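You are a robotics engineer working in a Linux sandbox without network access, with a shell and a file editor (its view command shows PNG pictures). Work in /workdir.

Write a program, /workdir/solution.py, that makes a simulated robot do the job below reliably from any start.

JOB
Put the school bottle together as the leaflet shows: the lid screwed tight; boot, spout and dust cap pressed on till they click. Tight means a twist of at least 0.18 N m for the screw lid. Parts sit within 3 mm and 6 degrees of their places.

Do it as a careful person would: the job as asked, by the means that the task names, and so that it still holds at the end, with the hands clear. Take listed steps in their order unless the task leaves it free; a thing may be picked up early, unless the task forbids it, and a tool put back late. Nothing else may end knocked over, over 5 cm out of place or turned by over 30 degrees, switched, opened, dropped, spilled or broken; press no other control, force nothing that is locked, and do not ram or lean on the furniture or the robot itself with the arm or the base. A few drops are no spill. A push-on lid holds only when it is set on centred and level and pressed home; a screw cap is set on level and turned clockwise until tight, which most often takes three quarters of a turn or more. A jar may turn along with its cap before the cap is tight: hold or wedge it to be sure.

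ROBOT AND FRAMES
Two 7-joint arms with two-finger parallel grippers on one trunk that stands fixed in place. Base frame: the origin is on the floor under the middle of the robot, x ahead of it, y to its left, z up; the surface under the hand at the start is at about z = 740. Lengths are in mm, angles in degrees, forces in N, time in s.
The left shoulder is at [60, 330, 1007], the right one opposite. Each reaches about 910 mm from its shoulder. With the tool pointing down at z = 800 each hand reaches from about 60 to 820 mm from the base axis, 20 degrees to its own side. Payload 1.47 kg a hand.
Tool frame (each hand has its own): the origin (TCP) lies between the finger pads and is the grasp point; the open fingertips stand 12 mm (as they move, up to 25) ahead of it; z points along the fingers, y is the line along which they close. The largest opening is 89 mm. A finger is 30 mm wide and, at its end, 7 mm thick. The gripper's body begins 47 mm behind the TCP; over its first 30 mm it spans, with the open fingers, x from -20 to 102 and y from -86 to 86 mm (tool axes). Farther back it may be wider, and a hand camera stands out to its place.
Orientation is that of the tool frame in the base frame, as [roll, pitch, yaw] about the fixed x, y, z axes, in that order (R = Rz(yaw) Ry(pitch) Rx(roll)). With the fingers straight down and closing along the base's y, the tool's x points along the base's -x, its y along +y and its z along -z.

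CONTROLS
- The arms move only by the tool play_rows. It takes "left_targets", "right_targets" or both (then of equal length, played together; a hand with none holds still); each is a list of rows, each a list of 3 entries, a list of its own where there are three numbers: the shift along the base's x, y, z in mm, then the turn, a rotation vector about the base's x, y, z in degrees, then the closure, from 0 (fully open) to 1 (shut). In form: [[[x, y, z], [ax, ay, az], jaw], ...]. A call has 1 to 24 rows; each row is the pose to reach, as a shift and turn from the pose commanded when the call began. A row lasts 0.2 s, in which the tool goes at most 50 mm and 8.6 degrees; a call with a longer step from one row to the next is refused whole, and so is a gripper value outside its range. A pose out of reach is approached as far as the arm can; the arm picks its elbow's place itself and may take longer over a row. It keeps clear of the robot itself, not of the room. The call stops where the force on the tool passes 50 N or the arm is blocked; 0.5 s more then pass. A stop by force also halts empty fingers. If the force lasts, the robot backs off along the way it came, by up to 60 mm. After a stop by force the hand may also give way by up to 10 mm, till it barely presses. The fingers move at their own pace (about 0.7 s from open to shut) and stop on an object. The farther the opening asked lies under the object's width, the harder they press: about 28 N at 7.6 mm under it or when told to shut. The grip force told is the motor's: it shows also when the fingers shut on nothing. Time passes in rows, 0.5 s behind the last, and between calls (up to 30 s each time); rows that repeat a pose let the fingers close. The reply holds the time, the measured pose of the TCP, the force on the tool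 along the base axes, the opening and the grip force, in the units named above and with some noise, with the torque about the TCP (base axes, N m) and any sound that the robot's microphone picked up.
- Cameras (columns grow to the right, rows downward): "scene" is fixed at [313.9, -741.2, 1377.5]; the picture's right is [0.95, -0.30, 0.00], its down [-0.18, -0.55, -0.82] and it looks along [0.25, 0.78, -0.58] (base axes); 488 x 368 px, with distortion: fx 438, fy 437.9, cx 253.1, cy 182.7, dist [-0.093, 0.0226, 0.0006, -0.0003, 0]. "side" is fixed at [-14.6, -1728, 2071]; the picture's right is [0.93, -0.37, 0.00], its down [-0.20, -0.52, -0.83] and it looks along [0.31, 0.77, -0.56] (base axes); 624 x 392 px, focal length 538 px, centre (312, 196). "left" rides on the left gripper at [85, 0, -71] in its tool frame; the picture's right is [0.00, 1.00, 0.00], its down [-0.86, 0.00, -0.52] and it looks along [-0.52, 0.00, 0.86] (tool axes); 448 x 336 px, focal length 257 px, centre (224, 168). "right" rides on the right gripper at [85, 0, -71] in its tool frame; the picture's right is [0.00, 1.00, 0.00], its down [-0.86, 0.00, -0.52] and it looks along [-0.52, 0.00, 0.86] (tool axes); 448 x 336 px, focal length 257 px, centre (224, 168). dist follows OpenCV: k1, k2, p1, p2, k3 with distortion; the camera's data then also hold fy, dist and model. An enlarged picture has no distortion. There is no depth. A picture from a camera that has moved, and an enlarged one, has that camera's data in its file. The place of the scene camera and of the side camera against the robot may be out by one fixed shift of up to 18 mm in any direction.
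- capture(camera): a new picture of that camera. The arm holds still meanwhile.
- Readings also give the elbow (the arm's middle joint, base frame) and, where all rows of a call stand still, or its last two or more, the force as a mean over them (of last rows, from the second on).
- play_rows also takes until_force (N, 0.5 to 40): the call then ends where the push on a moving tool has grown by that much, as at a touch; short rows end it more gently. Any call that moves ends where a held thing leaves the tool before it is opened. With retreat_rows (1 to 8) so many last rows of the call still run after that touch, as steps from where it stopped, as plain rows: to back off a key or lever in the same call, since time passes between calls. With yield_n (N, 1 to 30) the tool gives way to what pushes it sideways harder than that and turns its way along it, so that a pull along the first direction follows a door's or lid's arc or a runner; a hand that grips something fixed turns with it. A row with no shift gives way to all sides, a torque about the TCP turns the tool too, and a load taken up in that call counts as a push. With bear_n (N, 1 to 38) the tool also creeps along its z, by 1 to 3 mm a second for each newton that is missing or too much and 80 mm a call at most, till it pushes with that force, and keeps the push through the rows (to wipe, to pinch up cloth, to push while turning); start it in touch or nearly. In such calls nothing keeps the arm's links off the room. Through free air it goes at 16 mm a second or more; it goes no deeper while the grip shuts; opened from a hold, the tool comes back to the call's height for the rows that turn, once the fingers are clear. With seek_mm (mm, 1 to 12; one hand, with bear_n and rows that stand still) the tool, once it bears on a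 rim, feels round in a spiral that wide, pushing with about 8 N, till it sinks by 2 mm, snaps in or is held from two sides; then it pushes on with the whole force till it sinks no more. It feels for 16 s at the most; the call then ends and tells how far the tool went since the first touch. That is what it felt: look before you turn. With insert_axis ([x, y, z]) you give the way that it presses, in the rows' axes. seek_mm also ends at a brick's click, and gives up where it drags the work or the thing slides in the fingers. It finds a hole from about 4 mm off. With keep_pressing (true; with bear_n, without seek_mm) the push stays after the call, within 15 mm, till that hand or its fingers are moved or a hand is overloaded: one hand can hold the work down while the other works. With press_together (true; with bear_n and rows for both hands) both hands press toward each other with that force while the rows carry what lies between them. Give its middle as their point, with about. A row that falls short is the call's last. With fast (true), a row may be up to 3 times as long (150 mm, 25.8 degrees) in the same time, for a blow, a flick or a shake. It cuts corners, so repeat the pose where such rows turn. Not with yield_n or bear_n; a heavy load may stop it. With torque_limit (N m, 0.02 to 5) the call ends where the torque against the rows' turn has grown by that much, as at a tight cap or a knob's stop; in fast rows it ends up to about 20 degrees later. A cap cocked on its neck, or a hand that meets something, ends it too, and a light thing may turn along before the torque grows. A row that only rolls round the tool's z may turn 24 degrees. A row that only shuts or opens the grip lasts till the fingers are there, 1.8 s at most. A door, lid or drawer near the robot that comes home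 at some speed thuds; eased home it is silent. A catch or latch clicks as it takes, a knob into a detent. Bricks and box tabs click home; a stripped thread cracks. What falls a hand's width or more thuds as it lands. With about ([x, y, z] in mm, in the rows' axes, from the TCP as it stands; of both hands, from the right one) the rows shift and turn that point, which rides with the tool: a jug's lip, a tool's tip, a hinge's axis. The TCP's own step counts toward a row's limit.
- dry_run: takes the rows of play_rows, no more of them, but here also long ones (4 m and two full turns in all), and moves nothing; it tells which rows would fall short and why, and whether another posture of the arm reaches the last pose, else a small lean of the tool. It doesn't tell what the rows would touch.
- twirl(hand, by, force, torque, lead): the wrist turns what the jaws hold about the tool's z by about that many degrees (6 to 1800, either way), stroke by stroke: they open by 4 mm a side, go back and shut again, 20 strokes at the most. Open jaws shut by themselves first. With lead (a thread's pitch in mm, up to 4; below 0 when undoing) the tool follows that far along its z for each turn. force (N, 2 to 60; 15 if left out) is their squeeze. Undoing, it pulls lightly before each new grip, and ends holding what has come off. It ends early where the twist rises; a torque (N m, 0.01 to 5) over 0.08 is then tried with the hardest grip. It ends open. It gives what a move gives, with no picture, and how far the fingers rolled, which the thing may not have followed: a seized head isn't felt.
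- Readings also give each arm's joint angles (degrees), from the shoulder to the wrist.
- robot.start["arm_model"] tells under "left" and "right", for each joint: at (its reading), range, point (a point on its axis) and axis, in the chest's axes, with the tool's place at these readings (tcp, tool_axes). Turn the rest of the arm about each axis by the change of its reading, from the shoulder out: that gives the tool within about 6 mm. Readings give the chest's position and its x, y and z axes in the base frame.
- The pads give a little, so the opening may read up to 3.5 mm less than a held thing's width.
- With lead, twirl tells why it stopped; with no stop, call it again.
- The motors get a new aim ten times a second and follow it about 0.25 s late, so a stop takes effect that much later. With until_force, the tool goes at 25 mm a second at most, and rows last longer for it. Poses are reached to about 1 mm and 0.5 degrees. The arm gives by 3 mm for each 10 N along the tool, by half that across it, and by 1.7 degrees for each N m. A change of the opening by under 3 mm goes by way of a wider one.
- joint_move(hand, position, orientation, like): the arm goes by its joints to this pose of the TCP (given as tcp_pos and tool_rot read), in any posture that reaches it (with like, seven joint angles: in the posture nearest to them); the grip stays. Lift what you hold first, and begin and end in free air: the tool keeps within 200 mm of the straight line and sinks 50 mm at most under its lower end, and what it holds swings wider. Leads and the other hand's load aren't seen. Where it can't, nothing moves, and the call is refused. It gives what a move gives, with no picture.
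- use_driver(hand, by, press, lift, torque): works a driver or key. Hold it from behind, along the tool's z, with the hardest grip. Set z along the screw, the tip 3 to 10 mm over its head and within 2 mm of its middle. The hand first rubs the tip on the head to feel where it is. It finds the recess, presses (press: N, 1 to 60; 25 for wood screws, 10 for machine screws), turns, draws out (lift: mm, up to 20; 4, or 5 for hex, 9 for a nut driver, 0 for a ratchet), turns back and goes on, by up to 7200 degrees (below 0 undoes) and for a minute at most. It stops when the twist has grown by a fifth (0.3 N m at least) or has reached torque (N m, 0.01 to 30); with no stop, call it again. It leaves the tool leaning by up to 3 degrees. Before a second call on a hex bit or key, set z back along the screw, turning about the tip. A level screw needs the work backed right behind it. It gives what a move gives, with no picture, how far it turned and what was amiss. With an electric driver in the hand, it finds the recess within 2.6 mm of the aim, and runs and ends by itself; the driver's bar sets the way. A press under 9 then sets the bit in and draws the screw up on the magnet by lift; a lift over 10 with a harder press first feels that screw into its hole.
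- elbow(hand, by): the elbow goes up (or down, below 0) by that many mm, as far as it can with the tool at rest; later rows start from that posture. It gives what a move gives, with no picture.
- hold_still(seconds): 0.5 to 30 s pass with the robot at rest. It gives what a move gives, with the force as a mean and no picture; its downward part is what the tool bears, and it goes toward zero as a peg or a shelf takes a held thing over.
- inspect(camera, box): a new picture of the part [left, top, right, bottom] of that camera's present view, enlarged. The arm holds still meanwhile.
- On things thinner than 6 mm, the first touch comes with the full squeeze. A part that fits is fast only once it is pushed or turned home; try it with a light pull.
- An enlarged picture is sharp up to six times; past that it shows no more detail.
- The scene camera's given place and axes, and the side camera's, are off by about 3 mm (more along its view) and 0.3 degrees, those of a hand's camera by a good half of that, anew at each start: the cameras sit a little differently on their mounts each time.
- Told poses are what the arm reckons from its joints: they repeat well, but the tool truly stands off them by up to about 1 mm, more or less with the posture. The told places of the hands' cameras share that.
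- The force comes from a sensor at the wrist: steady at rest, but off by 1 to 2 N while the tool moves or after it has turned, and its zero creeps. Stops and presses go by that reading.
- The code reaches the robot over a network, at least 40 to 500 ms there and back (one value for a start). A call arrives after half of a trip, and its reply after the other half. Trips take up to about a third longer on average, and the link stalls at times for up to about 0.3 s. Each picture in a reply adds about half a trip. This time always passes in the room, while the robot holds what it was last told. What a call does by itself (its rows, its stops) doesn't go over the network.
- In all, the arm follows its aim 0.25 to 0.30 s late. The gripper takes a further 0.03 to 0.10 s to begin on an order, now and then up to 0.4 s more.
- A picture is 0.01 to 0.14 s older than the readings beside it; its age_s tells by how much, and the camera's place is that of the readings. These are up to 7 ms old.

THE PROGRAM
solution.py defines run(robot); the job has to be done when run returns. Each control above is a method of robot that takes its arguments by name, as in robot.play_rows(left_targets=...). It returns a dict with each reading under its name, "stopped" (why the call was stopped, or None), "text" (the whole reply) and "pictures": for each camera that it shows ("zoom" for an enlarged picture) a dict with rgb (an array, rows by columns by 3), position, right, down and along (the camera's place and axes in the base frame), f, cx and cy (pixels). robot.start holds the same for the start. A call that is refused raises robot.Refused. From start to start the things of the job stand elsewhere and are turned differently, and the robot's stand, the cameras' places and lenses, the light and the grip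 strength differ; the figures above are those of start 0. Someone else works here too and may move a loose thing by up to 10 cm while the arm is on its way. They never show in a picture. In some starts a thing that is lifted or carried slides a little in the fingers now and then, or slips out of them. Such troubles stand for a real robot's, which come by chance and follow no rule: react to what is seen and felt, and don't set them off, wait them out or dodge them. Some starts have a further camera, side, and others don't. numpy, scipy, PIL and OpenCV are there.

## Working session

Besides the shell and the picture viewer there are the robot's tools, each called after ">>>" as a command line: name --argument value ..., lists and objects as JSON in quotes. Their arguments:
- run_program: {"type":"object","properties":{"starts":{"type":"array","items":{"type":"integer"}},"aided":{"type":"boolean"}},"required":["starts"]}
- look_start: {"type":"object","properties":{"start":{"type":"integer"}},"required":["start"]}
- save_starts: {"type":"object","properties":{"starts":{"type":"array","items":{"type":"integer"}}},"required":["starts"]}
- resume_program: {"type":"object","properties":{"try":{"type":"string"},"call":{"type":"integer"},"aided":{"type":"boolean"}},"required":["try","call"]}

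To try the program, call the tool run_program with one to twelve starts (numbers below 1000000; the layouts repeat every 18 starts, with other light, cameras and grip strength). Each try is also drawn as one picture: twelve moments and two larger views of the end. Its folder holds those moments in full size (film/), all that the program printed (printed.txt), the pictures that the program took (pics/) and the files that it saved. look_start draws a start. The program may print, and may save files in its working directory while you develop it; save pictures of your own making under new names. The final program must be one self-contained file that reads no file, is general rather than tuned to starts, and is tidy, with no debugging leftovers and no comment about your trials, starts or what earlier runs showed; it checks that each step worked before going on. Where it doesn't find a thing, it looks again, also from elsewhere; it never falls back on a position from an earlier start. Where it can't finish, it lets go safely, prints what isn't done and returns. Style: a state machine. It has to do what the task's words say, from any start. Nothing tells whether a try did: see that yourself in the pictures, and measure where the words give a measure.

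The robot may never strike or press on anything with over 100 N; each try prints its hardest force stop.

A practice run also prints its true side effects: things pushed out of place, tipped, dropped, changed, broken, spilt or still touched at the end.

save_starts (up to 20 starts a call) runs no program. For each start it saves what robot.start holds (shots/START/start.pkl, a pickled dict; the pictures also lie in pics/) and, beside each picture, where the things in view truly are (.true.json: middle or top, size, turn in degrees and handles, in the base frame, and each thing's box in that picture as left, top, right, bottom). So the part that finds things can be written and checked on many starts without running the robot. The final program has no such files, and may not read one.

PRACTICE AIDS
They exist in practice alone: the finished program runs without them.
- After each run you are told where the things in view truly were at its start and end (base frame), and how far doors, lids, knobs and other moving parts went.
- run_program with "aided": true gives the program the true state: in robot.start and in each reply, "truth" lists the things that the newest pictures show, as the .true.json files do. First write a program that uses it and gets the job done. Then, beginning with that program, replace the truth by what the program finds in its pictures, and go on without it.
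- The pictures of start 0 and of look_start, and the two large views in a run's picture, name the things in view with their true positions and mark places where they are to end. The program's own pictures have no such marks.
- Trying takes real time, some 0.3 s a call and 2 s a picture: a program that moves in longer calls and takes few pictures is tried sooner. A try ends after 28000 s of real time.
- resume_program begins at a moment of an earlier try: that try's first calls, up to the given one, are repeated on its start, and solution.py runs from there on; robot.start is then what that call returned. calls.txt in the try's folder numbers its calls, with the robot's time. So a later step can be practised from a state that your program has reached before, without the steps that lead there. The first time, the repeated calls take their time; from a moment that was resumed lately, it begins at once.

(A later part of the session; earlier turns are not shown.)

```bash
cd /workdir; cat src/40_arm.py src/50_scene.py
```

```text
# ---------------------------------------------------------------- driving the arms

MOST_ROWS = 21  # in a call; with more, a row's turn could pass half a circle


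class Setback(Exception):
    """Something did not go as planned."""


class NoRoom(Setback):
    """No hand can get where it is needed."""


class OutOfReach(Setback):
    """The arm has stopped short of its goal."""


class Link:
    """Makes the calls to the robot and keeps its newest readings, and whether a click was heard."""

    def __init__(self, robot):
        self.robot = robot
        self.readings = dict(robot.start)
        self.clicked = False
        self.at_rest = True

    def call(self, control, **arguments):
        self.at_rest = control in ("hold_still", "capture", "inspect")
        try:
            reply = getattr(self.robot, control)(**arguments)
        except self.robot.Refused as refusal:
            raise Setback(f"{control} was refused: {refusal}") from refusal
        self.readings.update(reply)
        self.clicked |= bool(re.search("^heard.*(snap|click)", reply["text"], re.MULTILINE))
        return reply


class Arm:
    def __init__(self, link, side):
        self.link, self.side = link, side
        self.sign = 1 if side == "left" else -1
        start = link.readings
        self.shoulder = start["chest position"] + np.dot(start["arm_model"][side]["point"][0], start["chest axes"])
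        self.aim = self.tool  # the pose last commanded; under load the tool stands off it
        self.closure = float(np.clip(1 - self.opening / FULL_OPENING, 0, 1))
        self.mount, self.tint, self.calibrated = np.zeros(6), None, False
        self.held, self.in_hand = None, None  # the part in the fingers, and its pose in the tool frame
        self.held_width = 0.0

    def reading(self, name):
        return np.array(self.link.readings[f"{self.side}_{name}"], float)

    @property
    def tool(self):
        return Tool(self.reading("tcp_pos"),
                    Rotation.from_euler("xyz", self.reading("tool_rot"), degrees=True).as_matrix())

    @property
    def opening(self):
        return float(self.reading("width"))

    @property
    def twist(self):
        return self.sign * self.reading("joint angles")[6]

    @property
    def wound_up(self):
        """Whether the upper arm has rolled far round or the wrist has flipped over."""
        angles = self.reading("joint angles")
        return abs(angles[2]) > 70 or angles[5] < 0

    @property
    def load(self):
        return self.tool.carried(self.in_hand)

    @property
    def droop(self):
        """How far a load that sticks out sideways may turn between the pads, about the tool's y."""
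        return 40.0 * round(self.in_hand.axis[0])

    @property
    def boxes(self):
        """Boxes in the tool frame that hold the hand and its load."""
        boxes = hand_boxes(self.opening)
        if self.held:
            drooping = self.in_hand.moved(turned([0, self.droop, 0]), 0)
            points = np.vstack([surface(self.held, pose) for pose in (self.in_hand, drooping)])
            boxes = np.vstack([boxes, [np.column_stack([points.min(axis=0), points.max(axis=0)])]])
        return boxes

    @property
    def push(self):
        return self.reading("contact_force")[2]

    @property
    def has_load(self):
        return self.held is not None and self.opening > 3 and self.reading("grip_force") > 5

    @property
    def slipped(self):
        """Whether the part has left the fingers, or they have caught it again where it is narrower."""
        return self.held is not None and abs(self.opening - self.held_width) > 3

    def grips(self, width):
        return -4 < self.opening - width < 2.5 and self.reading("grip_force") > 5

    def play(self, path, **options):
        rows = [[(position - self.aim.position).tolist(), rotvec_of(rotation @ self.aim.rotation.T).tolist(),
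                 self.closure] for position, rotation in zip(path.position, path.rotation)]
        reply = self.link.call("play_rows", **{f"{self.side}_targets": rows}, **options)
        fell_short = bool(reply["stopped"]) or "out of reach" in reply["text"]
        self.aim = self.tool if fell_short else path[-1]
        if reply["stopped"]:
            raise Setback(reply["stopped"].split(";")[0])
        if self.slipped:
            raise Setback(f"the {self.held.name} has slipped")
        return not fell_short

    def route(self, start, goal, stride=40.0):
        """The straight path that rolls the tool the way round which the last joint allows."""
        def worst_twist(turns):
            twists = np.unwrap(np.r_[self.twist, posture(self.shoulder, paths[turns])[2]], period=360)
            return np.abs(twists[1:]).max() + 12 * abs(turns)

        paths = {turns: path_between(start, goal, turns, stride) for turns in (0, -1, 1)}
        return paths[min(paths, key=worst_twist)]

    def move(self, goal, stride=40.0, **options):
        for _ in range(6):
            path = self.route(self.aim, goal, stride)
            if self.play(path[:MOST_ROWS], **options) and len(path.position) <= MOST_ROWS:
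                return
        raise OutOfReach(f"the {self.side} hand does not reach where it should")

    def follow(self, waypoints):
        legs = [path_between(start, end) for start, end in zip([self.aim] + waypoints, waypoints)]
        path = Tool(np.vstack([leg.position for leg in legs]), np.vstack([leg.rotation for leg in legs]))
        for first in range(0, len(path.position), MOST_ROWS):
            rows = path[first:first + MOST_ROWS]
            if not self.play(rows):
                self.move(rows[-1])
        self.raise_elbow()

    def raise_elbow(self):
        """The elbow drifts sideways as the tool turns, while all plans reckon with it on top."""
        drift = abs(wrap(posture(self.shoulder, self.tool)[2] - self.twist))
        if drift > 14 and abs(self.reading("joint angles")[0]) < 135:
            self.link.call("elbow", hand=self.side, by=300)
            self.aim = self.tool

    def unwind(self, goal):
        """Goes by the joints to a posture with the elbow on top; the hand must be in free air."""
        twist = posture(self.shoulder, goal)[2]
        like = np.array([-self.sign * heading(goal.position - self.shoulder), -40, 0, 130, 0, 85, self.sign * twist])
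        angles = Rotation.from_matrix(goal.rotation).as_euler("xyz", degrees=True)
        self.link.call("joint_move", hand=self.side, position=goal.position.tolist(), orientation=angles.tolist(),
                       like=like.tolist())
        self.aim = self.tool

    def nudge(self, goal, lowering=None):
        """Takes out a good half of what the tool is off its goal; with lowering, it goes down by that instead."""
        shift = 0.55 * (goal.position - self.tool.position)
        if lowering is not None:
            shift[2] = -lowering
        turn = turned(0.55 * rotvec_of(goal.rotation @ self.tool.rotation.T))
        self.move(Tool(self.aim.position + shift, turn @ self.aim.rotation))

    def settle(self, goal):
        for _ in range(4):
            off = length(goal.position - self.tool.position)
            if off > 3.2:
                raise Setback(f"something keeps the {self.side} hand off its aim")
            if off < 0.75:
                return
            self.nudge(goal)

    def eased(self, tool):
        """The pose itself, or leaning outward just enough to come within reach."""
        outward = bearing(heading(tool.position - self.shoulder))
        for lean in range(0, 37, 4):
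            leaning = Tool(tool.position, turned(lean * np.cross(outward, UP)) @ tool.rotation)
            if posture(self.shoulder, leaning)[0] > 18:
                break
        return leaning

    def travel(self, goal, ceiling):
        """Up, across with hand and load above the ceiling, and down."""
        start = self.aim = self.tool
        points = corners(self.boxes).reshape(-1, 3)
        rotations = np.vstack([self.route(start, goal).rotation, [start.rotation]])
        level = ceiling + 20 - np.min(rotations[:, 2] @ points.T)
        for end in (start, goal):
            if end.position[2] < level - 6:
                self.move(self.eased(Tool(at_height(end.position, level), end.rotation)))
        self.move(goal)
        self.raise_elbow()

    def open(self, opening):
        self.closure = float(np.clip(1 - opening / FULL_OPENING, 0, 1))
        self.move(self.aim)

    def twirl(self, **options):
        """True if the turning was stopped early."""
        reply = self.link.call("twirl", hand=self.side, **options)
        self.aim = self.tool
        return bool(reply["stopped"])

    def release(self, opening, distance):
        """Takes the load off, opens and backs away; level fingers first rise off what they may rest on."""
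        self.held = self.in_hand = None
        self.move(self.tool)
        self.open(opening)
        self.move(self.aim.shifted(5 * length(self.aim.z[:2]) * UP))
        self.move(self.aim.backed(distance), stride=15)

    def look(self, point=None, span=None, at_load=False):
        """A picture of the hand's camera once the arm is at rest, enlarged on a ball if one is given."""
        if not self.link.at_rest:
            self.link.call("hold_still", seconds=0.5)
        if point is None:
            picture = self.link.call("capture", camera=self.side)["pictures"][self.side]
        else:
            local = (self.tool.inward(point)[0] - CAMERA_PLACE) @ CAMERA_AXES
            depth = max(local[2], 30)
            half = CAMERA_SIZE / 2 * np.clip(2 * CAMERA_FOCAL * span / depth / CAMERA_SIZE[1], 0.2, 1)
            middle = np.clip(CAMERA_SIZE / 2 + CAMERA_FOCAL * local[:2] / depth, half, CAMERA_SIZE - half)
            box = np.round(np.r_[middle - half, middle + half]).astype(int).tolist()
            picture = self.link.call("inspect", camera=self.side, box=box)["pictures"]["zoom"]
        view = View(picture, self.tint, self.mount)
        self.tint = view.tint
        if not at_load:
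            screens = list(corners(hand_boxes(self.opening)[:6] + [-1.5, 1.5]))
            screens += clouds(self.held, self.in_hand) if self.held else []
            view.hidden = view.hull_mask(self.tool.outward(screen) for screen in screens)
        return view

    def look_at(self, shape, pose, margin=10, **options):
        return self.look(pose.point(shape.middle), (LOOP_REACH if shape is RING else shape.span) + margin, **options)


# ---------------------------------------------------------------- what stands where

LOOP_REACH = 55.0
STANDOFF = 70.0  # the hand lines up this far from a grip and goes straight in from there
MAP = np.moveaxis(np.mgrid[260:900:5, -460:465:5, TABLE_Z:TABLE_Z + 1], 0, -1)[:, :, 0]


def clouds(shape, pose):
    """Points on each convex piece of a part."""
    found = []
    for piece in shape.pieces + shape.bare:
        radii, heights = np.transpose(piece)
        levels = np.linspace(heights[0], heights[-1], int(np.ptp(heights) / 10) + 2)
        rings = zip(np.interp(levels, heights, radii), levels)
        found.append(circles(rings, pose, int(radii.max()) + 2).reshape(-1, 3))
    if pose.loop is not None:
        grid = np.mgrid[27:LOOP_REACH + 1:7, -14:15:7, 0:9:8].reshape(3, -1).T
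        found.append(pose.foot + grid @ [pose.loop, np.cross(pose.axis, pose.loop), pose.axis])
    return found


def surface(shape, pose):
    return np.vstack(clouds(shape, pose))


def on_peg(pose):
    return pose is not None and abs(pose.foot[2] - TABLE_Z - ON_PEG) < 8


class Scene:
    def __init__(self):
        self.loose = {}  # the parts that lie about, with their poses
        self.fitted = {}  # the parts of the stack, from the boot up
        self.site = None  # where the stack's axis meets the table
        self.stand = np.zeros((0, 3))
        self.seen_as_table = np.zeros(MAP.shape[:2], bool)
        self.wall_foot, self.wall_normal = np.array([900.0, 0, TABLE_Z]), np.array([-1.0, 0, 0])

    def note_table(self, view):
        """Maps the bare table; where it ends at the back, the leaflet leans away from the robot."""
        pixels = view.project(MAP)
        red, blue, light = (sample(view.logs[..., k], pixels) - view.tint[k] for k in range(3))
        bare = (np.hypot(red, blue) < 0.09) & (light > -0.7) & view.shows(pixels)
        self.seen_as_table |= ndimage.binary_opening(bare, np.ones((4, 4)))
        middle = np.abs(MAP[0, :, 1]) <= 130
        ys, ends = MAP[0, middle, 1], np.max(MAP[:, middle, 0] * self.seen_as_table[:, middle], axis=0)
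        usual = np.abs(ends - np.sort(ends)[len(ends) // 2]) < 14
        if usual.sum() > 20:
            slope, foot = np.polyfit(ys[usual], ends[usual], 1)
            self.wall_foot, self.wall_normal = np.array([foot, 0, TABLE_Z]), unit([-1, slope, 0.4])

    def table_margin(self, points):
        """How far the points lie inside the table's edge; below 0 they lie outside."""
        table = ndimage.binary_fill_holes(ndimage.binary_closing(np.pad(self.seen_as_table, 12), np.ones((9, 9))))
        depth = ndimage.distance_transform_edt(table) - ndimage.distance_transform_edt(~table)
        return 5 * sample(depth, ((np.atleast_2d(points) - MAP[0, 0]) / 5 + 12)[:, 1::-1])

    def note_part(self, shape, pose):
        """The rings on their pegs also tell where the drying stand's plate and post are."""
        before, self.loose[shape] = self.loose.get(shape), pose
        if shape is SEAL and on_peg(before) and on_peg(pose):
            self.stand = self.stand + pose.foot - before.foot
        rings = [self.loose[ring].foot for ring in (RING, SEAL) if on_peg(self.loose.get(ring))]
        if len(rings) == 2 and abs(length(rings[1] - rings[0]) - 76) < 10:
            ahead, origin = bearing(heading(rings[1] - rings[0])), at_height(rings[1], TABLE_Z)
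            plate = np.mgrid[-110:101:10, -35:36:10, 8:9].reshape(3, -1).T @ [ahead, np.cross(UP, ahead), UP]
            post = circles([(11, z) for z in range(10, 61, 10)], Pose(80 * ahead, UP), 10)
            peg = circles([(19, 28)], Pose(-76 * ahead, UP), 16)
            self.stand = origin + np.vstack([plate, post.reshape(-1, 3), peg[0]])

    def could_be_at(self, shape, spot, beyond_edge):
        on_stand = len(self.stand) and length(self.stand[:, :2] - spot[:2]).min() < 8
        in_front = dot(spot - self.wall_foot, self.wall_normal) > 0
        return in_front and self.table_margin(spot)[0] > -beyond_edge and not (shape is SPOUT and on_stand)

    def free_spot(self, point, radius):
        """The spot with that much bare table all round it that is nearest to a point."""
        spots = MAP.reshape(-1, 3)
        room = np.minimum(KDTree(self.obstacles()[:, :2]).query(spots[:, :2])[0], self.table_margin(spots))
        return spots[np.argmin(length((spots - point)[:, :2]) + IMPOSSIBLE * (room < radius))]

    def move_site(self, point):
        shift = at_height(point, TABLE_Z) - self.site
        self.site = self.site + shift
        self.fitted = {shape: pose.shifted(shift) for shape, pose in self.fitted.items()}

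    def off_site(self, pose):
        return length((pose.foot - self.site)[:2])

    def seated(self, height, loop=None):
        return Pose(self.site + height * UP, UP, loop)

    @property
    def stack_top(self):
        return max([TABLE_Z] + [pose.foot[2] + shape.height for shape, pose in self.fitted.items()])

    def obstacles(self, *but):
        parts = {**self.loose, **self.fitted}
        return np.vstack([self.stand] + [surface(shape, pose) for shape, pose in parts.items() if shape not in but])

    @property
    def ceiling(self):
        return np.max(self.obstacles()[:, 2], initial=TABLE_Z + 60)

    def low_route(self, arm, goal):
        """Waypoints that keep a load no higher than the things under it ask, so that it has not far to fall."""
        path, obstacles = self.bowed(arm, arm.route(arm.aim, goal, stride=25)), self.obstacles()
        floor = min(arm.aim.position[2], goal.position[2])
        levels = np.full(len(path.position), floor)
        for level in np.arange(floor, self.ceiling + 200, 8):
            tools = Tool(path.position * [1, 1, 0] + level * UP, path.rotation)
            tight = self.clearance(tools, arm.boxes, obstacles) < 16
            if not tight.any():
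                break
            levels[tight] = level + 8
        levels = ndimage.maximum_filter1d(np.r_[floor, levels], 3)
        return [arm.eased(Tool(at_height(tool.position, level), tool.rotation))
                for tool, level in zip([arm.aim, *path], levels)] + [goal]

    def bowed(self, arm, path):
        """The path, bent sideways so that the load passes over bare table as much as it can."""
        share = np.linspace(0, 1, len(path.position) + 1)[1:]
        bow = np.outer(np.sin(np.pi * share), np.cross(UP, path.position[-1] - arm.aim.position))
        things = KDTree(self.obstacles()[:, :2])

        def risk(tools):
            spots = tools.outward(arm.in_hand.point([arm.held.middle]))[:, 0]
            over_things = things.query(spots[:, :2])[0] < arm.held.radius + 5
            risks = 1 + 6 * over_things + 6 * (self.table_margin(spots) < 45) + strain(arm.shoulder, tools) / 20
            return np.sum(risks * length(np.diff(tools.position, axis=0, prepend=[arm.aim.position])[:, :2]))

        return min((path.shifted(depth * bow) for depth in np.linspace(-0.6, 0.6, 13)), key=risk)

    def clearance(self, tools, boxes, obstacles):
        """The least gap between the boxes and the obstacles, the table or the leaflet, for an array of poses."""
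        points = tools.outward(corners(boxes).reshape(-1, 3))
        over_table = points[..., 2] - TABLE_Z
        over_table[:, :16] = 30 * (over_table[:, :16] + 1)  # the fingertips may come right down to it
        gap = np.minimum(over_table, dot(points - self.wall_foot, self.wall_normal)).min(axis=1)
        local = tools.inward(obstacles).astype(np.float32)
        for low, high in np.swapaxes(boxes, 1, 2).astype(np.float32):
            outside = np.maximum(np.maximum(low - local, local - high), 0)
            gap = np.minimum(gap, np.sqrt(np.einsum("npk,npk->np", outside, outside).min(axis=1, initial=1e6)))
        return gap
```

```bash
cd /workdir; cat runs/062_start274/printed.txt; ls runs/062_start274; cat runs/062_start277/printed.txt; ls tools dev
```

```text
The lid bears 0.39 N m.
CARRY: stopped in row 17 (right hand): the held thing left the tool
GRASP: the spout is not seen where it was
GRASP: the spout is not seen where it was
GRASP: the spout is not seen where it was
GRASP: the spout is not seen where it was
GRASP: the spout is not seen where it was
GRASP: the spout is not seen where it was
GRASP: the spout is not seen where it was
Not done: spout, dust cap.
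calls.txt
film
film.png
pics
printed.txt
solution.py
APPROACH: the straw is not seen where it was
GRASP: something keeps the right hand off its aim
GRASP: something keeps the right hand off its aim
GRASP: something keeps the right hand off its aim
GRASP: something keeps the right hand off its aim
GRASP: something keeps the right hand off its aim
GRASP: something keeps the right hand off its aim
GRASP: something keeps the right hand off its aim
Not done: straw, sealing ring, lid, spout, dust cap.
dev:
c.py
e1.py
e2.py
e3.py
e4.py
e5.py
e6.py
e7.py
e8.py
e9.py
final_v2.py
final_v4.py
final_v5.py
final_v6.py
final_v7.py
harness.py
lib0.py
lib1.py
peek.py
r1.py
src_v0
src_v1
src_v2
src_v3
x1.py
x2.py
x3.py
x4.py
x5.py
x6.py
x7.py
x8.py
x9.py

tools:
F.py
S.py
after.sh
build.sh
colstat.py
e.py
ed.py
ev.sh
lint.py
mont.py
pic.py
pics.sh
poses.py
prof.py
seg.sh
show.py
t1.py
t10.py
t11.py
t12.py
t13.py
t14.py
t15.py
t16.py
t17.py
t18.py
t19.py
t2.py
t20.py
t21.py
t22.py
t3.py
t4.py
t5.py
t6.py
t7.py
t8.py
t9.py
truth.py
zerr.py
```

```bash
cd /workdir; cat src/20_vision.py; sed -n 296,316p src/70_job.py
```

```text
# ---------------------------------------------------------------- pictures

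FAIR_FIT, GOOD_FIT, SURE_FIT = 0.45, 0.55, 0.8  # shares of a part's outline that are found in their place


class View:
    """One picture with its camera. mount corrects the told camera: a shift and a turn in its own axes."""

    def __init__(self, picture, tint=None, mount=np.zeros(6)):
        self.rgb = np.asarray(picture["rgb"], np.float32)
        self.size = np.array(self.rgb.shape[1::-1])
        self.focal = picture["f"]
        self.centre = np.array([picture["cx"], picture["cy"]]) - 0.5
        self.told_position = np.asarray(picture["position"], float)
        self.told_axes = np.column_stack([picture[k] for k in ("right", "down", "along")])
        self.hidden = np.zeros(self.rgb.shape[:2], np.uint8)
        self.maps = {}
        self.remount(mount)
        self.tint = self.table_tint() if tint is None else tint

    def remount(self, mount):
        self.position = self.told_position + self.told_axes @ mount[:3]
        self.axes = self.told_axes @ turned(mount[3:])

    def project(self, points):
        local = (points - self.position) @ self.axes
        return self.centre + self.focal * local[..., :2] / np.maximum(local[..., 2:], 5.0)

    def rays(self, pixels):
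        return (np.asarray(pixels, float) - self.centre) / self.focal @ self.axes[:, :2].T + self.axes[:, 2]

    def on_level(self, pixels, z):
        """Where the pixels' rays meet the level z."""
        rays = self.rays(pixels)
        return self.position + rays * (z - self.position[2]) / np.minimum(rays[..., 2:], -1e-3)

    def scale(self, point):
        """Pixels to the mm at a point."""
        return self.focal / max((point - self.position) @ self.axes[:, 2], 5.0)

    def shows(self, pixels, margin=2):
        inside = np.all((pixels >= margin) & (pixels <= self.size - 1 - margin), axis=-1)
        return inside & (sample(self.hidden, pixels, order=0) == 0)

    def hull_mask(self, clouds):
        """The pixels that the convex hulls of some clouds of points cover."""
        mask = np.zeros(self.rgb.shape[:2], np.uint8)
        for cloud in clouds:
            pixels = np.clip(self.project(cloud.reshape(-1, 3)), -2000, 2000)
            cv2.fillConvexPoly(mask, cv2.convexHull(np.round(pixels * 8).astype(np.int32)), 1, shift=3)
        return mask

    @cached_property
    def logs(self):
        """log(red / green), log(blue / green) and log(green) of each pixel."""
        logs = np.log(cv2.GaussianBlur(self.rgb, (0, 0), 0.9) + 8)
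        return np.dstack([logs[..., 0] - logs[..., 1], logs[..., 2] - logs[..., 1], logs[..., 1]])

    def table_tint(self):
        """The usual colour of the table ahead of the robot, in this camera."""
        grid = np.mgrid[430:720:6, -200:150:6, TABLE_Z:TABLE_Z + 1].reshape(3, -1).T
        pixels = self.project(grid)
        columns, rows = np.round(pixels[self.shows(pixels)]).astype(int).T
        return np.median(self.logs[rows, columns] if len(rows) > 50 else self.logs.reshape(-1, 3), axis=0)

    def likeness(self, colour):
        """How much each pixel has that colour: 0 for not at all, 1 for fully."""
        if colour not in self.maps:
            red, blue, light = np.moveaxis(self.logs - self.tint.astype(np.float32), -1, 0)
            strength = np.hypot(red, blue)
            off_hue = np.abs(wrap(np.degrees(np.arctan2(blue, red)) - colour.hue))
            like = np.clip(strength / colour.strength, 0, 1) * np.clip(3.5 - 3 * off_hue / colour.spread, 0, 1)
            if colour is WHITE:
                like = self.whiteness(red, blue, light)
            if colour.or_dark:
                like = 0.7 * like - 1.5 * np.minimum(light, -0.1)
            self.maps[colour] = like.astype(np.float32)
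        return self.maps[colour]

    def patches(self, shape):
        """The pixels that have the part's colour."""
        gap = 13 if shape.colour is YELLOW else 1  # the bottle's print cuts its colour in two
        coloured = (self.likeness(shape.colour) > 0.5).astype(np.uint8) & (1 - self.hidden)
        return cv2.morphologyEx(coloured, cv2.MORPH_CLOSE, np.ones((gap, gap), np.uint8))

    def whiteness(self, red, blue, light):
        """White differs little from the pale table, so it is judged against what lies around it."""
        plain = (np.hypot(red - 0.06, blue + 0.06) < 0.26) & (light > -0.8)
        cell = int(np.clip(9 * self.scale(self.on_level(self.size / 2, TABLE_Z)), 3, 40))

        def above_surroundings(channel):
            filled = np.where(plain, channel, np.median(channel[plain]) if plain.any() else 0.0)
            coarse = ndimage.percentile_filter(filled[cell // 2::cell, cell // 2::cell], 40, 11, mode="reflect")
            return channel - cv2.resize(coarse, channel.shape[::-1])

        warmer, brighter = above_surroundings((red - blue) / 2), above_surroundings(light)
        return plain * np.clip(warmer / 0.11 + np.maximum(brighter, 0) / 0.5, 0.4, 1)


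def sample(image, pixels, order=1):
    return ndimage.map_coordinates(image, [pixels[..., 1], pixels[..., 0]], order=order, mode="nearest")


def circles(piece, pose, count=72):
    """Points on a piece's circles: circle by point by xyz."""
    first, second = across(pose.axis)
    around = np.linspace(0, 2 * np.pi, count, endpoint=False)
    spokes = np.outer(np.cos(around), first) + np.outer(np.sin(around), second)
    return np.array([pose.point(z) + r * spokes for r, z in piece])


def silhouette(view, shape, pose):
    mask = view.hull_mask(circles(piece, pose) for piece in shape.pieces)
    if shape.bore:
        low, high = (view.hull_mask([rim]) for rim in circles(drum(shape.bore, 0, shape.height), pose))
        mask &= 1 - (low & high)
    return mask & (1 - view.hull_mask(circles(piece, pose) for piece in shape.bare))


def outline(view, shape, pose):
    """Points of the part that lie on its visible outline, with the outline's outward normals in the picture."""
    points, tangents = [], []
    to_camera = view.position - pose.foot
    rise = to_camera @ pose.axis
    aside = to_camera - rise * pose.axis
    for piece in shape.pieces:
        for circle in piece:
            rim = circles([circle], pose, int(np.clip(5 * circle[0], 24, 120)))[0]
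            points.append(rim)
            tangents.append(np.cross(pose.axis, rim - pose.foot))
        for (r0, z0), (r1, z1) in zip(piece, piece[1:]):
            facing = (r0 + (r1 - r0) * (rise - z0) / (z1 - z0)) / max(length(aside), 1e-6)
            if abs(facing) < 1:
                share = np.linspace(0, 1, int(np.clip((z1 - z0) / 1.3, 1, 40)) + 2)[1:-1, None]
                for side in (-1, 1):
                    spoke = facing * unit(aside) + side * np.sqrt(1 - facing ** 2) * np.cross(pose.axis, unit(aside))
                    low, high = pose.point(z0) + r0 * spoke, pose.point(z1) + r1 * spoke
                    points.append(low + share * (high - low))
                    tangents.append(np.tile(high - low, (len(share), 1)))
    points, tangents = np.vstack(points), unit(np.vstack(tangents))
    pixels = view.project(points)
    normals = unit(view.project(points + 0.1 * tangents) - pixels)[:, ::-1] * [1, -1]
    mask = silhouette(view, shape, pose).astype(np.float32)
    fall = sample(mask, pixels - 1.5 * normals) - sample(mask, pixels + 1.5 * normals)
    keep = (np.abs(fall) > 0.6) & view.shows(pixels, 4)
    return points[keep], (normals * np.sign(fall)[:, None])[keep]


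def find_edges(view, colour, pixels, normals, reach):
    """How far along each normal the colour ends, and whether it does so clearly."""
    def fall_of(values):
        return ndimage.correlate1d(values, np.r_[np.ones(6), 0, 0, 0, -np.ones(6)] / 6, axis=1, mode="nearest")

    steps = np.arange(-reach - 4, reach + 4.1, 0.5)
    tracks = pixels[:, None] + steps[:, None] * normals[:, None]
    like = sample(view.likeness(colour), tracks)
    rgb = np.stack([sample(view.rgb[..., k], tracks) for k in range(3)], axis=-1)
    fall = fall_of(like)
    if colour is WHITE:  # against something pale, any sharp change has to do
        fall = 0.5 * np.maximum(fall, 0) + 0.6 * np.tanh(length(fall_of(np.log(rgb + 8))) / 0.25)
        fall *= np.roll(like, 5, axis=1) > 0.3
    best = np.argmax(fall * (np.abs(steps) <= reach) * (1 - 0.3 * (steps / reach) ** 2), axis=1)
    rows = np.arange(len(pixels))
    clear = (fall[rows, best] > 0.25) & view.shows(tracks[rows, best])
    slope = length(ndimage.gaussian_filter1d(rgb, 1.6, axis=1, order=1))
    peak = np.clip(np.argmax(slope * (np.abs(steps - steps[best, None]) <= 1.5), axis=1), 1, len(steps) - 2)
    before, top, after = (slope[rows, peak + k] for k in (-1, 0, 1))
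    between = np.clip(0.5 * (after - before) / np.maximum(2 * top - before - after, 1e-6), -1, 1)
    return steps[peak] + 0.5 * between, clear


@dataclass
class Fit:
    pose: Pose
    values: np.ndarray
    quality: float  # the share of the visible outline that was found in its place
    count: int  # outline points in view


def fit_outline(views, shape, pose_of, spreads, prepare=None):
    """Finds the values for which pose_of(values) puts the part's outline on its edges in all views.

    spreads tells how far each value is expected to stray from zero. prepare(values), if given,
    is called before the views are used, so that values may also belong to the cameras.
    """
    fit = close_in(views, shape, pose_of, np.array(spreads, float), prepare, (9, 6, 4, 3, 3))
    if fit.quality < SURE_FIT:
        wide = close_in(views, shape, pose_of, np.array(spreads, float), prepare, (30, 20, 12, 7, 4, 3, 3))
        fit = best_fit([fit, wide])
    if shape is RING:
        fit.pose = replace(fit.pose, loop=loop_direction(views[-1], fit.pose))
    if shape is BOTTLE and fit.pose.tilt > 45:
        fit.pose = right_way_round(views[-1], fit.pose)
    return fit


def best_fit(fits):
    """Where outlines hardly differ, the part more likely stands upright."""
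    return max(fits, key=lambda fit: fit.quality + 0.12 * (fit.pose.tilt < 10))


def close_in(views, shape, pose_of, spreads, prepare, reaches):
    """Matches outline and edges anew for each reach, in pixels, and takes a robust least-squares step."""
    values = np.zeros(len(spreads))

    def posed(guess):
        if prepare:
            prepare(guess)
        return pose_of(guess)

    quality, count = 0.0, 0
    for reach in reaches:
        pose, matches, count = posed(values), [], 0
        for view in views:
            points, normals = outline(view, shape, pose)
            count += len(points)
            if len(points):
                pixels = view.project(points)
                offsets, clear = find_edges(view, shape.colour, pixels, normals, reach)
                edges = pixels + offsets[:, None] * normals
                matches.append((view, points[clear] - pose.foot, normals[clear], edges[clear]))
        if sum(len(match[1]) for match in matches) < 12:
            return Fit(pose, values, 0.0, count)

        def misses(guess):
            new = posed(guess)
            rotation = turned(swing(pose.axis, new.axis))
            return np.concatenate([np.sum((view.project(new.foot + arms @ rotation.T) - edges) * normals, axis=1)
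                                   for view, arms, normals, edges in matches])

        miss = misses(values)
        slopes = np.column_stack([(misses(values + step) - miss) / 0.01 for step in 0.01 * np.eye(len(values))])
        change = np.zeros(len(values))
        for width in (1.0, 0.5, 0.3, 0.2, 0.2):
            weights = 0.1 / (1 + ((miss + slopes @ change) / (width * reach + 0.3)) ** 2) ** 2
            normal = slopes.T @ (slopes * weights[:, None]) + np.diag(spreads ** -2.0)
            change = -np.linalg.solve(normal, slopes.T @ (weights * miss) + values / spreads ** 2)
        values = values + change
        slack = max(1.6, 0.45 * views[0].scale(pose.point(shape.middle)))
        quality = np.sum(np.abs(misses(values)) < slack) / count
    return Fit(posed(values), values, quality, count)


def loosened(pose, pivot, frame=np.eye(3)):
    """pose_of for three shifts along a frame's axes and three turns about them, around a height on the part."""
    middle = pose.point(pivot)

    def pose_of(values):
        rotation = turned(frame @ values[3:6])
        return pose.moved(rotation, middle - rotation @ middle + frame @ values[:3])

    return pose_of


def refit(views, shape, pose, doubt=8.0, height_doubt=2.0):
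    """Fits a part that rests on something level: free to shift, and to turn unless it stands on an end."""
    on_end = length(pose.axis[:2]) < 0.01
    spreads = (doubt, doubt, height_doubt, 0.05, 0.05, 0.05) if on_end else (doubt, doubt, 2, 4, 4, 10)
    return fit_outline(views, shape, loosened(pose, shape.middle), spreads)


def fit_askew(views, shape, point, most_tilt):
    """Fits a part that has caught on something near a point and may lean any way."""
    count = int(60 + shape.span ** 2 / 12)
    rises = np.linspace(1, -1, count)
    axes = bearing(137.5 * np.arange(count)) * np.sqrt(1 - rises[:, None] ** 2) + np.outer(rises, UP)
    patches = [view.patches(shape).astype(np.float32) for view in views]
    starts = []
    for axis in axes[angle_between(axes, UP) <= most_tilt]:
        pose = Pose(point - shape.middle * axis, axis)
        pixels = [view.project(point) + slide_onto(patch, silhouette(view, shape, pose), 80)[0]
                  for view, patch in zip(views, patches)]
        pose = pose.shifted(triangulate(views, pixels) - point)
        cover = sum(np.sum((patch - 0.5) * silhouette(view, shape, pose)) for view, patch in zip(views, patches))
        starts.append((cover, pose))
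    poses = [Pose(point - shape.middle * UP, UP)] + [pose for _, pose in sorted(starts, key=lambda pair: -pair[0])[:6]]
    return best_fit(fit_outline(views, shape, loosened(pose, shape.middle), (6, 6, 6, 15, 15, 15)) for pose in poses)


def triangulate(views, pixels):
    """The point that comes nearest to the rays of one pixel in each view."""
    rays = [unit(view.rays(pixel)) for view, pixel in zip(views, pixels)]
    sideways = [np.eye(3) - np.outer(ray, ray) for ray in rays]
    return np.linalg.pinv(sum(sideways)) @ sum(matrix @ view.position for matrix, view in zip(sideways, views))


def loop_direction(view, pose):
    """Which way the carry ring's loop points; the old direction stays where none shows."""
    around = circles([(radius, RING.middle) for radius in range(33, 56)], pose, 180)
    pixels = view.project(around)
    weights = (sample(view.likeness(RED), pixels) > 0.5) & view.shows(pixels)
    if weights.sum() < 60 and pose.loop is not None:
        return pose.loop
    strongest = np.argmax(ndimage.gaussian_filter1d(weights.sum(axis=0).astype(float), 12, mode="wrap"))
    return unit(around[0, strongest] - pose.point(RING.middle))


def right_way_round(view, pose):
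    """The outline of the bottle's body is the same from either end, but its blue wave lies nearer the foot."""
    facing = BOTTLE.radius * unit(rejected(view.position - pose.foot, pose.axis))
    ways = pose, Pose(pose.point(BOTTLE.pieces[0][-1][1]), -pose.axis)
    return max(ways, key=lambda way: sample(view.likeness(SKY), view.project(way.point(WAVE_HEIGHTS) + facing)).sum())


def guesses(view, shape, rests, allowed):
    """Rough poses that would explain the patches of the part's colour: a list for each patch, the best first."""
    count, labels, stats, centres = cv2.connectedComponentsWithStats(view.patches(shape))
    found = []
    for label in range(1, count):
        spot = view.on_level(centres[label], TABLE_Z + rests[0][1] + min(shape.middle, 40))
        size = stats[label, 2:4].max() / view.scale(spot)
        if stats[label, 4] < 20 or not 0.7 * shape.span < size < 4 * shape.span or not allowed(spot):
            continue
        patch, scored = (labels == label).astype(np.float32), []
        for tilt, raised in rests:
            for yaws in np.split(np.arange(0, 360, 10), 2) if tilt % 180 else [np.zeros(1)]:
                scored.append(max((overlap(view, shape, patch, centres[label], axis, raised)
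                                   for axis in turned(tilt * bearing(yaws)) @ UP), key=lambda pair: pair[0]))
        best = max(score for score, _ in scored)
        if best > 0.35:
            found.append((best, [pose for score, pose in scored if score > best - 0.2]))
    return [poses for _, poses in sorted(found, key=lambda pair: -pair[0])]


def overlap(view, shape, patch, centre, axis, raised):
    """Slides the part, resting with that axis, onto a patch; gives the share of overlap and the pose."""
    level = shape.resting(np.zeros(3), axis, raised).point(shape.middle)[2]
    whole = replace(shape, pieces=shape.pieces + shape.bare, bare=())
    mask = silhouette(view, whole, shape.resting(view.on_level(centre, level), axis, raised))
    shift, common = slide_onto(patch, mask, 25)
    pose = shape.resting(view.on_level(centre + shift, level), axis, raised)
    return common / (mask.sum() + patch.sum() - common), pose


def slide_onto(patch, mask, reach):
    """The shift, in pixels, at which the mask covers most of the patch, and how many pixels that is."""
    left, top, width, height = np.maximum(cv2.boundingRect(mask), [0, 0, 1, 1])
    window = np.pad(patch, reach)[top:top + height + 2 * reach, left:left + width + 2 * reach]
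    common = cv2.matchTemplate(window, mask[top:top + height, left:left + width].astype(np.float32), cv2.TM_CCORR)
    rows, columns = np.nonzero(common >= 0.99 * common.max() - 0.1)
    return np.array([np.median(columns), np.median(rows)]) - reach, common.max()


    def lower(self, goal, push, overshoot=8):
        """Goes down in small steps until the load is felt to sit or heard to click; tells how far above the goal."""
        arm = self.arm
        start, unloaded = arm.tool.position[2], arm.push
        for _ in range(90):
            gap, felt = arm.tool.position[2] - goal.position[2], arm.push - unloaded
            limit = np.select([gap > 3.5 + push / 12, gap > -4], [SNAG_PUSH, push], min(push, SNAG_PUSH))
            if self.link.clicked or felt > limit:
                return gap
            if gap < -overshoot:
                break
            entering = arm.tool.position[2] > start - 14
            arm.nudge(goal, lowering=2.0 if entering else np.clip(gap - 14, 1.5, 15))
        raise Setback(f"nothing is felt under the {self.step.part.name}")

    def press(self):
        """Pushes with the fingertips on a part that stands in its place but has not clicked."""
        arm, scene, part = self.arm, self.scene, self.step.part
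        opening = 30 if part is BOTTLE else 0
        tools = grips_around(Pose(scene.loose[part].foot, UP), opening, part.height, 0)
        touch = cheapest(scene, arm, tools, 0.0, opening, scene.obstacles(part, *scene.fitted)).tool
```

```bash
cd /workdir; cat tools/poses.py tools/F.py tools/t21.py tools/mont.py dev/x7.py dev/peek.py; wc -l runs/062_start27[47]/calls.txt; ls runs/062_start274/pics | grep png | tail -70 | tr '\n' ' '
```

```text
import json,sys,glob,numpy as np
np.set_printoptions(precision=2,suppress=True)
d=glob.glob('/workdir/runs/'+sys.argv[1]+'*')[0]; a,b=int(sys.argv[2]),int(sys.argv[3])
calls=[l.split() for l in open(d+'/calls.txt')]
pics=sorted((p for p in glob.glob(d+'/pics/*.json') if not p.endswith('true.json') and int(p.split('/')[-1].split('_')[0])>0), key=lambda p:int(p.split('/')[-1].split('_')[0]))
C=np.array([[0.0, -0.8555, -0.5178], [1.0, 0.0, 0.0], [0.0, -0.5178, 0.8555]])
k=0; t0=0; line=''
for c in calls:
    n,t=int(c[0]),float(c[1]); p=None
    if c[3] in('capture','inspect'): p=pics[k]; k+=1
    if a<=n<=b:
        if p:
            j=json.load(open(p));T=np.column_stack([j['right'],j['down'],j['along']])@C.T
            print(line,f"| #{n} t{t}",p.split('/')[-1][:-5],(np.array(j['position'])-T@[85,0,-71]).round(),'x',T[:,0],'z',T[:,2]); line=''
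        elif c[3]!='hold_still': line+=f"{n}:{c[3][:2]}{t-t0:.1f} "
    t0=t
print(line)
from S import *
ALL={s.name:s for s in (BOOT,BOTTLE,RING,STRAW,SEAL,LID,SPOUT,CAP,MOUTH,FLANGE,BODY)}
_C={}
def load(run,i):
    if run not in _C: _C[run]=pickle.load(open(glob.glob(f'/workdir/runs/{run}/fits.pkl')[0],'rb'))
    vs,name,p0,p1,spreads,q,t=_C[run][i]
    views=[]
    for pic,tint,pos,axes,hid in vs:
        v=View(pic,tint);v.position=pos;v.axes=axes;v.hidden=np.unpackbits(hid)[:v.hidden.size].reshape(v.hidden.shape);views.append(v)
    return views,ALL[name],Pose(**p0),Pose(**p1),spreads,q,t
if __name__=='__main__':
    ims=[];like='-l' in sys.argv
    for a in sys.argv[1:]:
        if a[0]=='-':continue
        run,idx=a.split(':');n,s=run.split('_');run=f'{int(n):03d}_start{s}'
        for i in idx.split(','):
            views,sh,p0,p1,sp,q,t=load(run,int(i))
            for v in views:
                im=overlay(v,sh,p1,text=f'{a.split(":")[0]}:{i} {sh.name} q{q:.2f}')
                for p in v.project(outline(v,sh,p0)[0])[::3]: cv2.circle(im,tuple(int(x) for x in p),1,(255,255,255),-1)
                ims.append(im)
                if like: ims.append(overlay(v,sh,None,like=True))
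    sheet(ims,cols=min(len(ims),3 if len(ims) in (3,5,6,9) and not like else 4),scale=1 if len(ims)<4 else .75)
from F import *
def pic(run,n,tint=None):
    p=json.load(open(f'/workdir/runs/{run}/pics/{n}.json'));p['rgb']=np.array(Image.open(f'/workdir/runs/{run}/pics/{n}.png').convert('RGB'));return View(p,tint)
run='057_start254'; w=pic(run,'197_right'); tint=w.tint
vs=[pic(run,n,tint) for n in ('203_zoom','207_zoom')]
def rm(v):
    for x in vs: x.remount(v[6:])
p0=Pose(np.array([405,-269,759.]),unit([-.42,.1,.9]))
f=fit_outline(vs,RING,loosened(p0,0),(8,8,4,9,9,1,2,2,3,.2,.2,.3),prepare=rm); print(f.quality,f.pose,f.pose.tilt)
sc=Scene(); sc.note_table(w); sc.note_table(pic(run,'187_left'))
sc.note_part(RING,Pose(np.array([413.5,-265,757.4]),UP)); sc.note_part(SEAL,Pose(np.array([487,-280,757.4]),UP))
P=f.pose; sc.note_part(RING,P)
sc.site=np.array([491,65,740.])
for st in STEPS[:2]: sc.fitted[st.part]=sc.seated(st.seat)
class R: start=pickle.load(open(glob.glob('/workdir/shots/*/start.pkl')[0],'rb'))
L=Link(R); arms=[Arm(L,'left'),Arm(L,'right')]; a=arms[1]; st=STEP_OF[RING]
for hi in (0,3.3):
  for pitch in (0,-15,15,-30,30):
    t=kept_off_table(grips_around(P,st.width,st.grip_low+hi,pitch),4,st.width,st.opening)
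    s=strain(a.shoulder,t); g=sc.clearance(t,hand_boxes(st.opening),np.vstack([sc.obstacles(RING),clouds(RING,P)[-1]]))
    k=np.argsort(-g)[:4]
    print(hi,pitch,g[k],s[k],strain(a.shoulder,t.backed(70))[k],posture(a.shoulder,t)[1][k])
try:
    c=choose_grip(sc,arms,st); print(c.cost,c.arm.side,c.tool,c.tool.relative(P))
except NoRoom as e: print(e)
e=choose_errand(sc,arms,st); c=choose_grip(sc,arms,e); print(c.cost,c.arm.side,c.tool,c.tool.relative(P))
import sys
from PIL import Image, ImageDraw
def mont(out, files, cols=3, scale=1.0):
    ims=[Image.open(f).convert('RGB') for f in files]
    ims=[i.resize((int(i.width*scale),int(i.height*scale)),Image.LANCZOS) for i in ims]
    w=max(i.width for i in ims);h=max(i.height for i in ims)
    rows=(len(ims)+cols-1)//cols
    M=Image.new('RGB',(w*cols,h*rows))
    for k,i in enumerate(ims):
        M.paste(i,((k%cols)*w,(k//cols)*h))
        ImageDraw.Draw(M).text(((k%cols)*w+3,(k//cols)*h+3),'/'.join(files[k].split('/')[-3:]).replace('pics/',''),fill=(255,0,0))
    M.save(out)
if __name__=='__main__':
    mont(sys.argv[1], sys.argv[4:], int(sys.argv[2]), float(sys.argv[3]))
# dev: resume with the stack partly built; state from the truth
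_init7 = Job.__init__
def _i7(self, robot):
    _init7(self, robot)
    n, site, loop, ring, seal = _CASE
    s = self.scene; self.finished = n; s.site = np.array([*site, 740.]); self._until = n + 1
    for st in STEPS[:n]: s.fitted[st.part] = s.seated(st.seat, bearing(float(loop)) if st.part is RING else None)
    sp = np.array([*seal, 740 + ON_PEG]); rp = sp + 76 * unit(np.array([*ring, sp[2]]) - sp)
    s.note_part(RING, Pose(rp, UP)); s.note_part(SEAL, Pose(sp, UP)); s.loose.clear()
    for a in self.arms.values(): a.calibrated = n >= 7
Job.__init__ = _i7
_adv7 = Job.advance
def _a7(self):
    s = _adv7(self)
    return State.FINISH if self.finished >= self._until else s
Job.advance = _a7
import numpy as np
def run(robot):
    s = robot.start
    for side in ('left', 'right'):
        print(side, s[side+'_tcp_pos'], s[side+'_tool_rot'], 'F', s[side+'_contact_force'], 'T', s[side+'_ft_torque'], 'w', s[side+'_width'], s[side+'_grip_force'], s[side+'_joint angles'])
    print([x[:250] for x in s['text'].split('\n') if not x.startswith(('left_', 'left j', 'right_', 'right j', 'chest'))])
    for cam in ('left', 'right', 'scene'):
        r = robot.capture(camera=cam)
    print([(t['name'], t['centre'], t['tilt']) for t in r.get('truth', ()) if 'centre' in t and t['centre'][2] > 800 ])
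  615 runs/062_start274/calls.txt
  507 runs/062_start277/calls.txt
 1122 total
395_zoom.png 398_zoom.png 404_zoom.png 408_zoom.png 419_zoom.png 423_zoom.png 427_right.png 428_zoom.png 429_zoom.png 430_zoom.png 436_left.png 437_zoom.png 438_zoom.png 445_right.png 450_zoom.png 454_zoom.png 462_right.png 463_zoom.png 469_left.png 470_zoom.png 471_zoom.png 476_right.png 481_zoom.png 485_zoom.png 494_right.png 495_zoom.png 500_left.png 501_zoom.png 502_zoom.png 507_right.png 513_zoom.png 517_zoom.png 525_right.png 526_zoom.png 531_left.png 532_zoom.png 533_zoom.png 539_right.png 544_zoom.png 548_zoom.png 556_right.png 557_zoom.png 563_left.png 564_zoom.png 565_zoom.png 570_right.png 575_zoom.png 579_zoom.png 587_right.png 588_zoom.png 595_left.png 596_zoom.png 597_zoom.png 602_right.png 607_zoom.png 611_zoom.png 619_right.png 621_zoom.png 626_left.png 627_zoom.png 628_zoom.png 633_right.png 638_zoom.png 642_zoom.png 650_right.png 652_zoom.png 658_left.png 659_zoom.png 660_zoom.png 665_right.png 
```

```bash
cd /workdir; python3 tools/poses.py 062_start274 385 460; P=runs/062_start274/pics; python3 tools/mont.py view/a.png 3 1 $P/427_right.png $P/428_zoom.png $P/450_zoom.png $P/454_zoom.png $P/481_zoom.png $P/485_zoom.png
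```

```text
385:pl3.9 386:pl1.1 387:pl4.9 388:el1.6  | #390 t571.9 436_left [ 521.  230. 1100.] x [0. 1. 0.] z [-0.  0. -1.]
 | #391 t572.4 437_zoom [ 521.  230. 1100.] x [0. 1. 0.] z [-0.  0. -1.]
 | #392 t573.0 438_zoom [ 521.  230. 1100.] x [0. 1. 0.] z [-0.  0. -1.]
393:pl3.7 394:el1.4 395:pl1.3 396:pl4.2  | #398 t585.0 445_right [ 520. -270. 1100.] x [-0. -1.  0.] z [-0. -0. -1.]
399:pl4.1 400:pl2.7 401:pl1.5  | #403 t594.7 450_zoom [581. -26. 839.] x [ 0.06 -1.    0.03] z [-0.16 -0.04 -0.99]
404:pl1.7 405:pl3.1  | #407 t600.9 454_zoom [569. -31. 771.] x [ 0.05 -1.    0.03] z [-0.17 -0.04 -0.98]
408:pl2.0 409:pl0.9 410:pl0.9 411:pl1.7 412:pl1.7 413:pl1.6  | #415 t611.1 462_right [ 481.  -89. 1068.] x [-0.17 -0.99  0.  ] z [ 0. -0. -1.]
 | #416 t611.5 463_zoom [ 481.  -89. 1068.] x [-0.17 -0.99  0.  ] z [ 0. -0. -1.]
417:pl3.2 418:pl1.6 419:pl3.3  | #421 t621.0 469_left [ 520.  231. 1100.] x [-0.    1.   -0.01] z [ 0.   -0.01 -1.  ]
 | #422 t621.7 470_zoom [ 520.  231. 1100.] x [-0.    1.   -0.01] z [ 0.   -0.01 -1.  ]
 | #423 t622.4 471_zoom [ 520.  231. 1100.] x [-0.    1.   -0.01] z [ 0.   -0.01 -1.  ]
424:pl3.6 425:pl1.3 426:pl2.3  | #428 t631.0 476_right [ 520. -271. 1100.] x [-0. -1. -0.] z [ 0.01  0.   -1.  ]
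429:pl4.5 430:pl2.4 431:pl1.5  | #433 t640.8 481_zoom [581. -25. 838.] x [ 0.06 -1.    0.03] z [-0.17 -0.04 -0.98]
434:pl1.9 435:pl3.1  | #437 t647.2 485_zoom [568. -31. 771.] x [ 0.06 -1.    0.03] z [-0.17 -0.04 -0.98]
438:pl1.8 439:pl0.9 440:pl1.0 441:pl1.7 442:pl1.5 443:pl1.5  | #445 t657.0 494_right [ 483.  -92. 1067.] x [-0.18 -0.98  0.  ] z [ 0. -0. -1.]
 | #446 t657.3 495_zoom [ 483.  -92. 1067.] x [-0.18 -0.98  0.  ] z [ 0. -0. -1.]
447:pl3.1 448:pl1.7 449:pl2.5  | #451 t666.0 500_left [ 520.  230. 1100.] x [-0.  1.  0.] z [ 0.  0. -1.]
 | #452 t666.5 501_zoom [ 520.  230. 1100.] x [-0.  1.  0.] z [ 0.  0. -1.]
 | #453 t667.1 502_zoom [ 520.  230. 1100.] x [-0.  1.  0.] z [ 0.  0. -1.]
454:pl3.6 455:pl1.4 456:pl3.0  | #458 t676.5 507_right [ 520. -272. 1101.] x [-0.01 -1.   -0.  ] z [-0.  0. -1.]
459:pl4.1 460:pl3.1 
```

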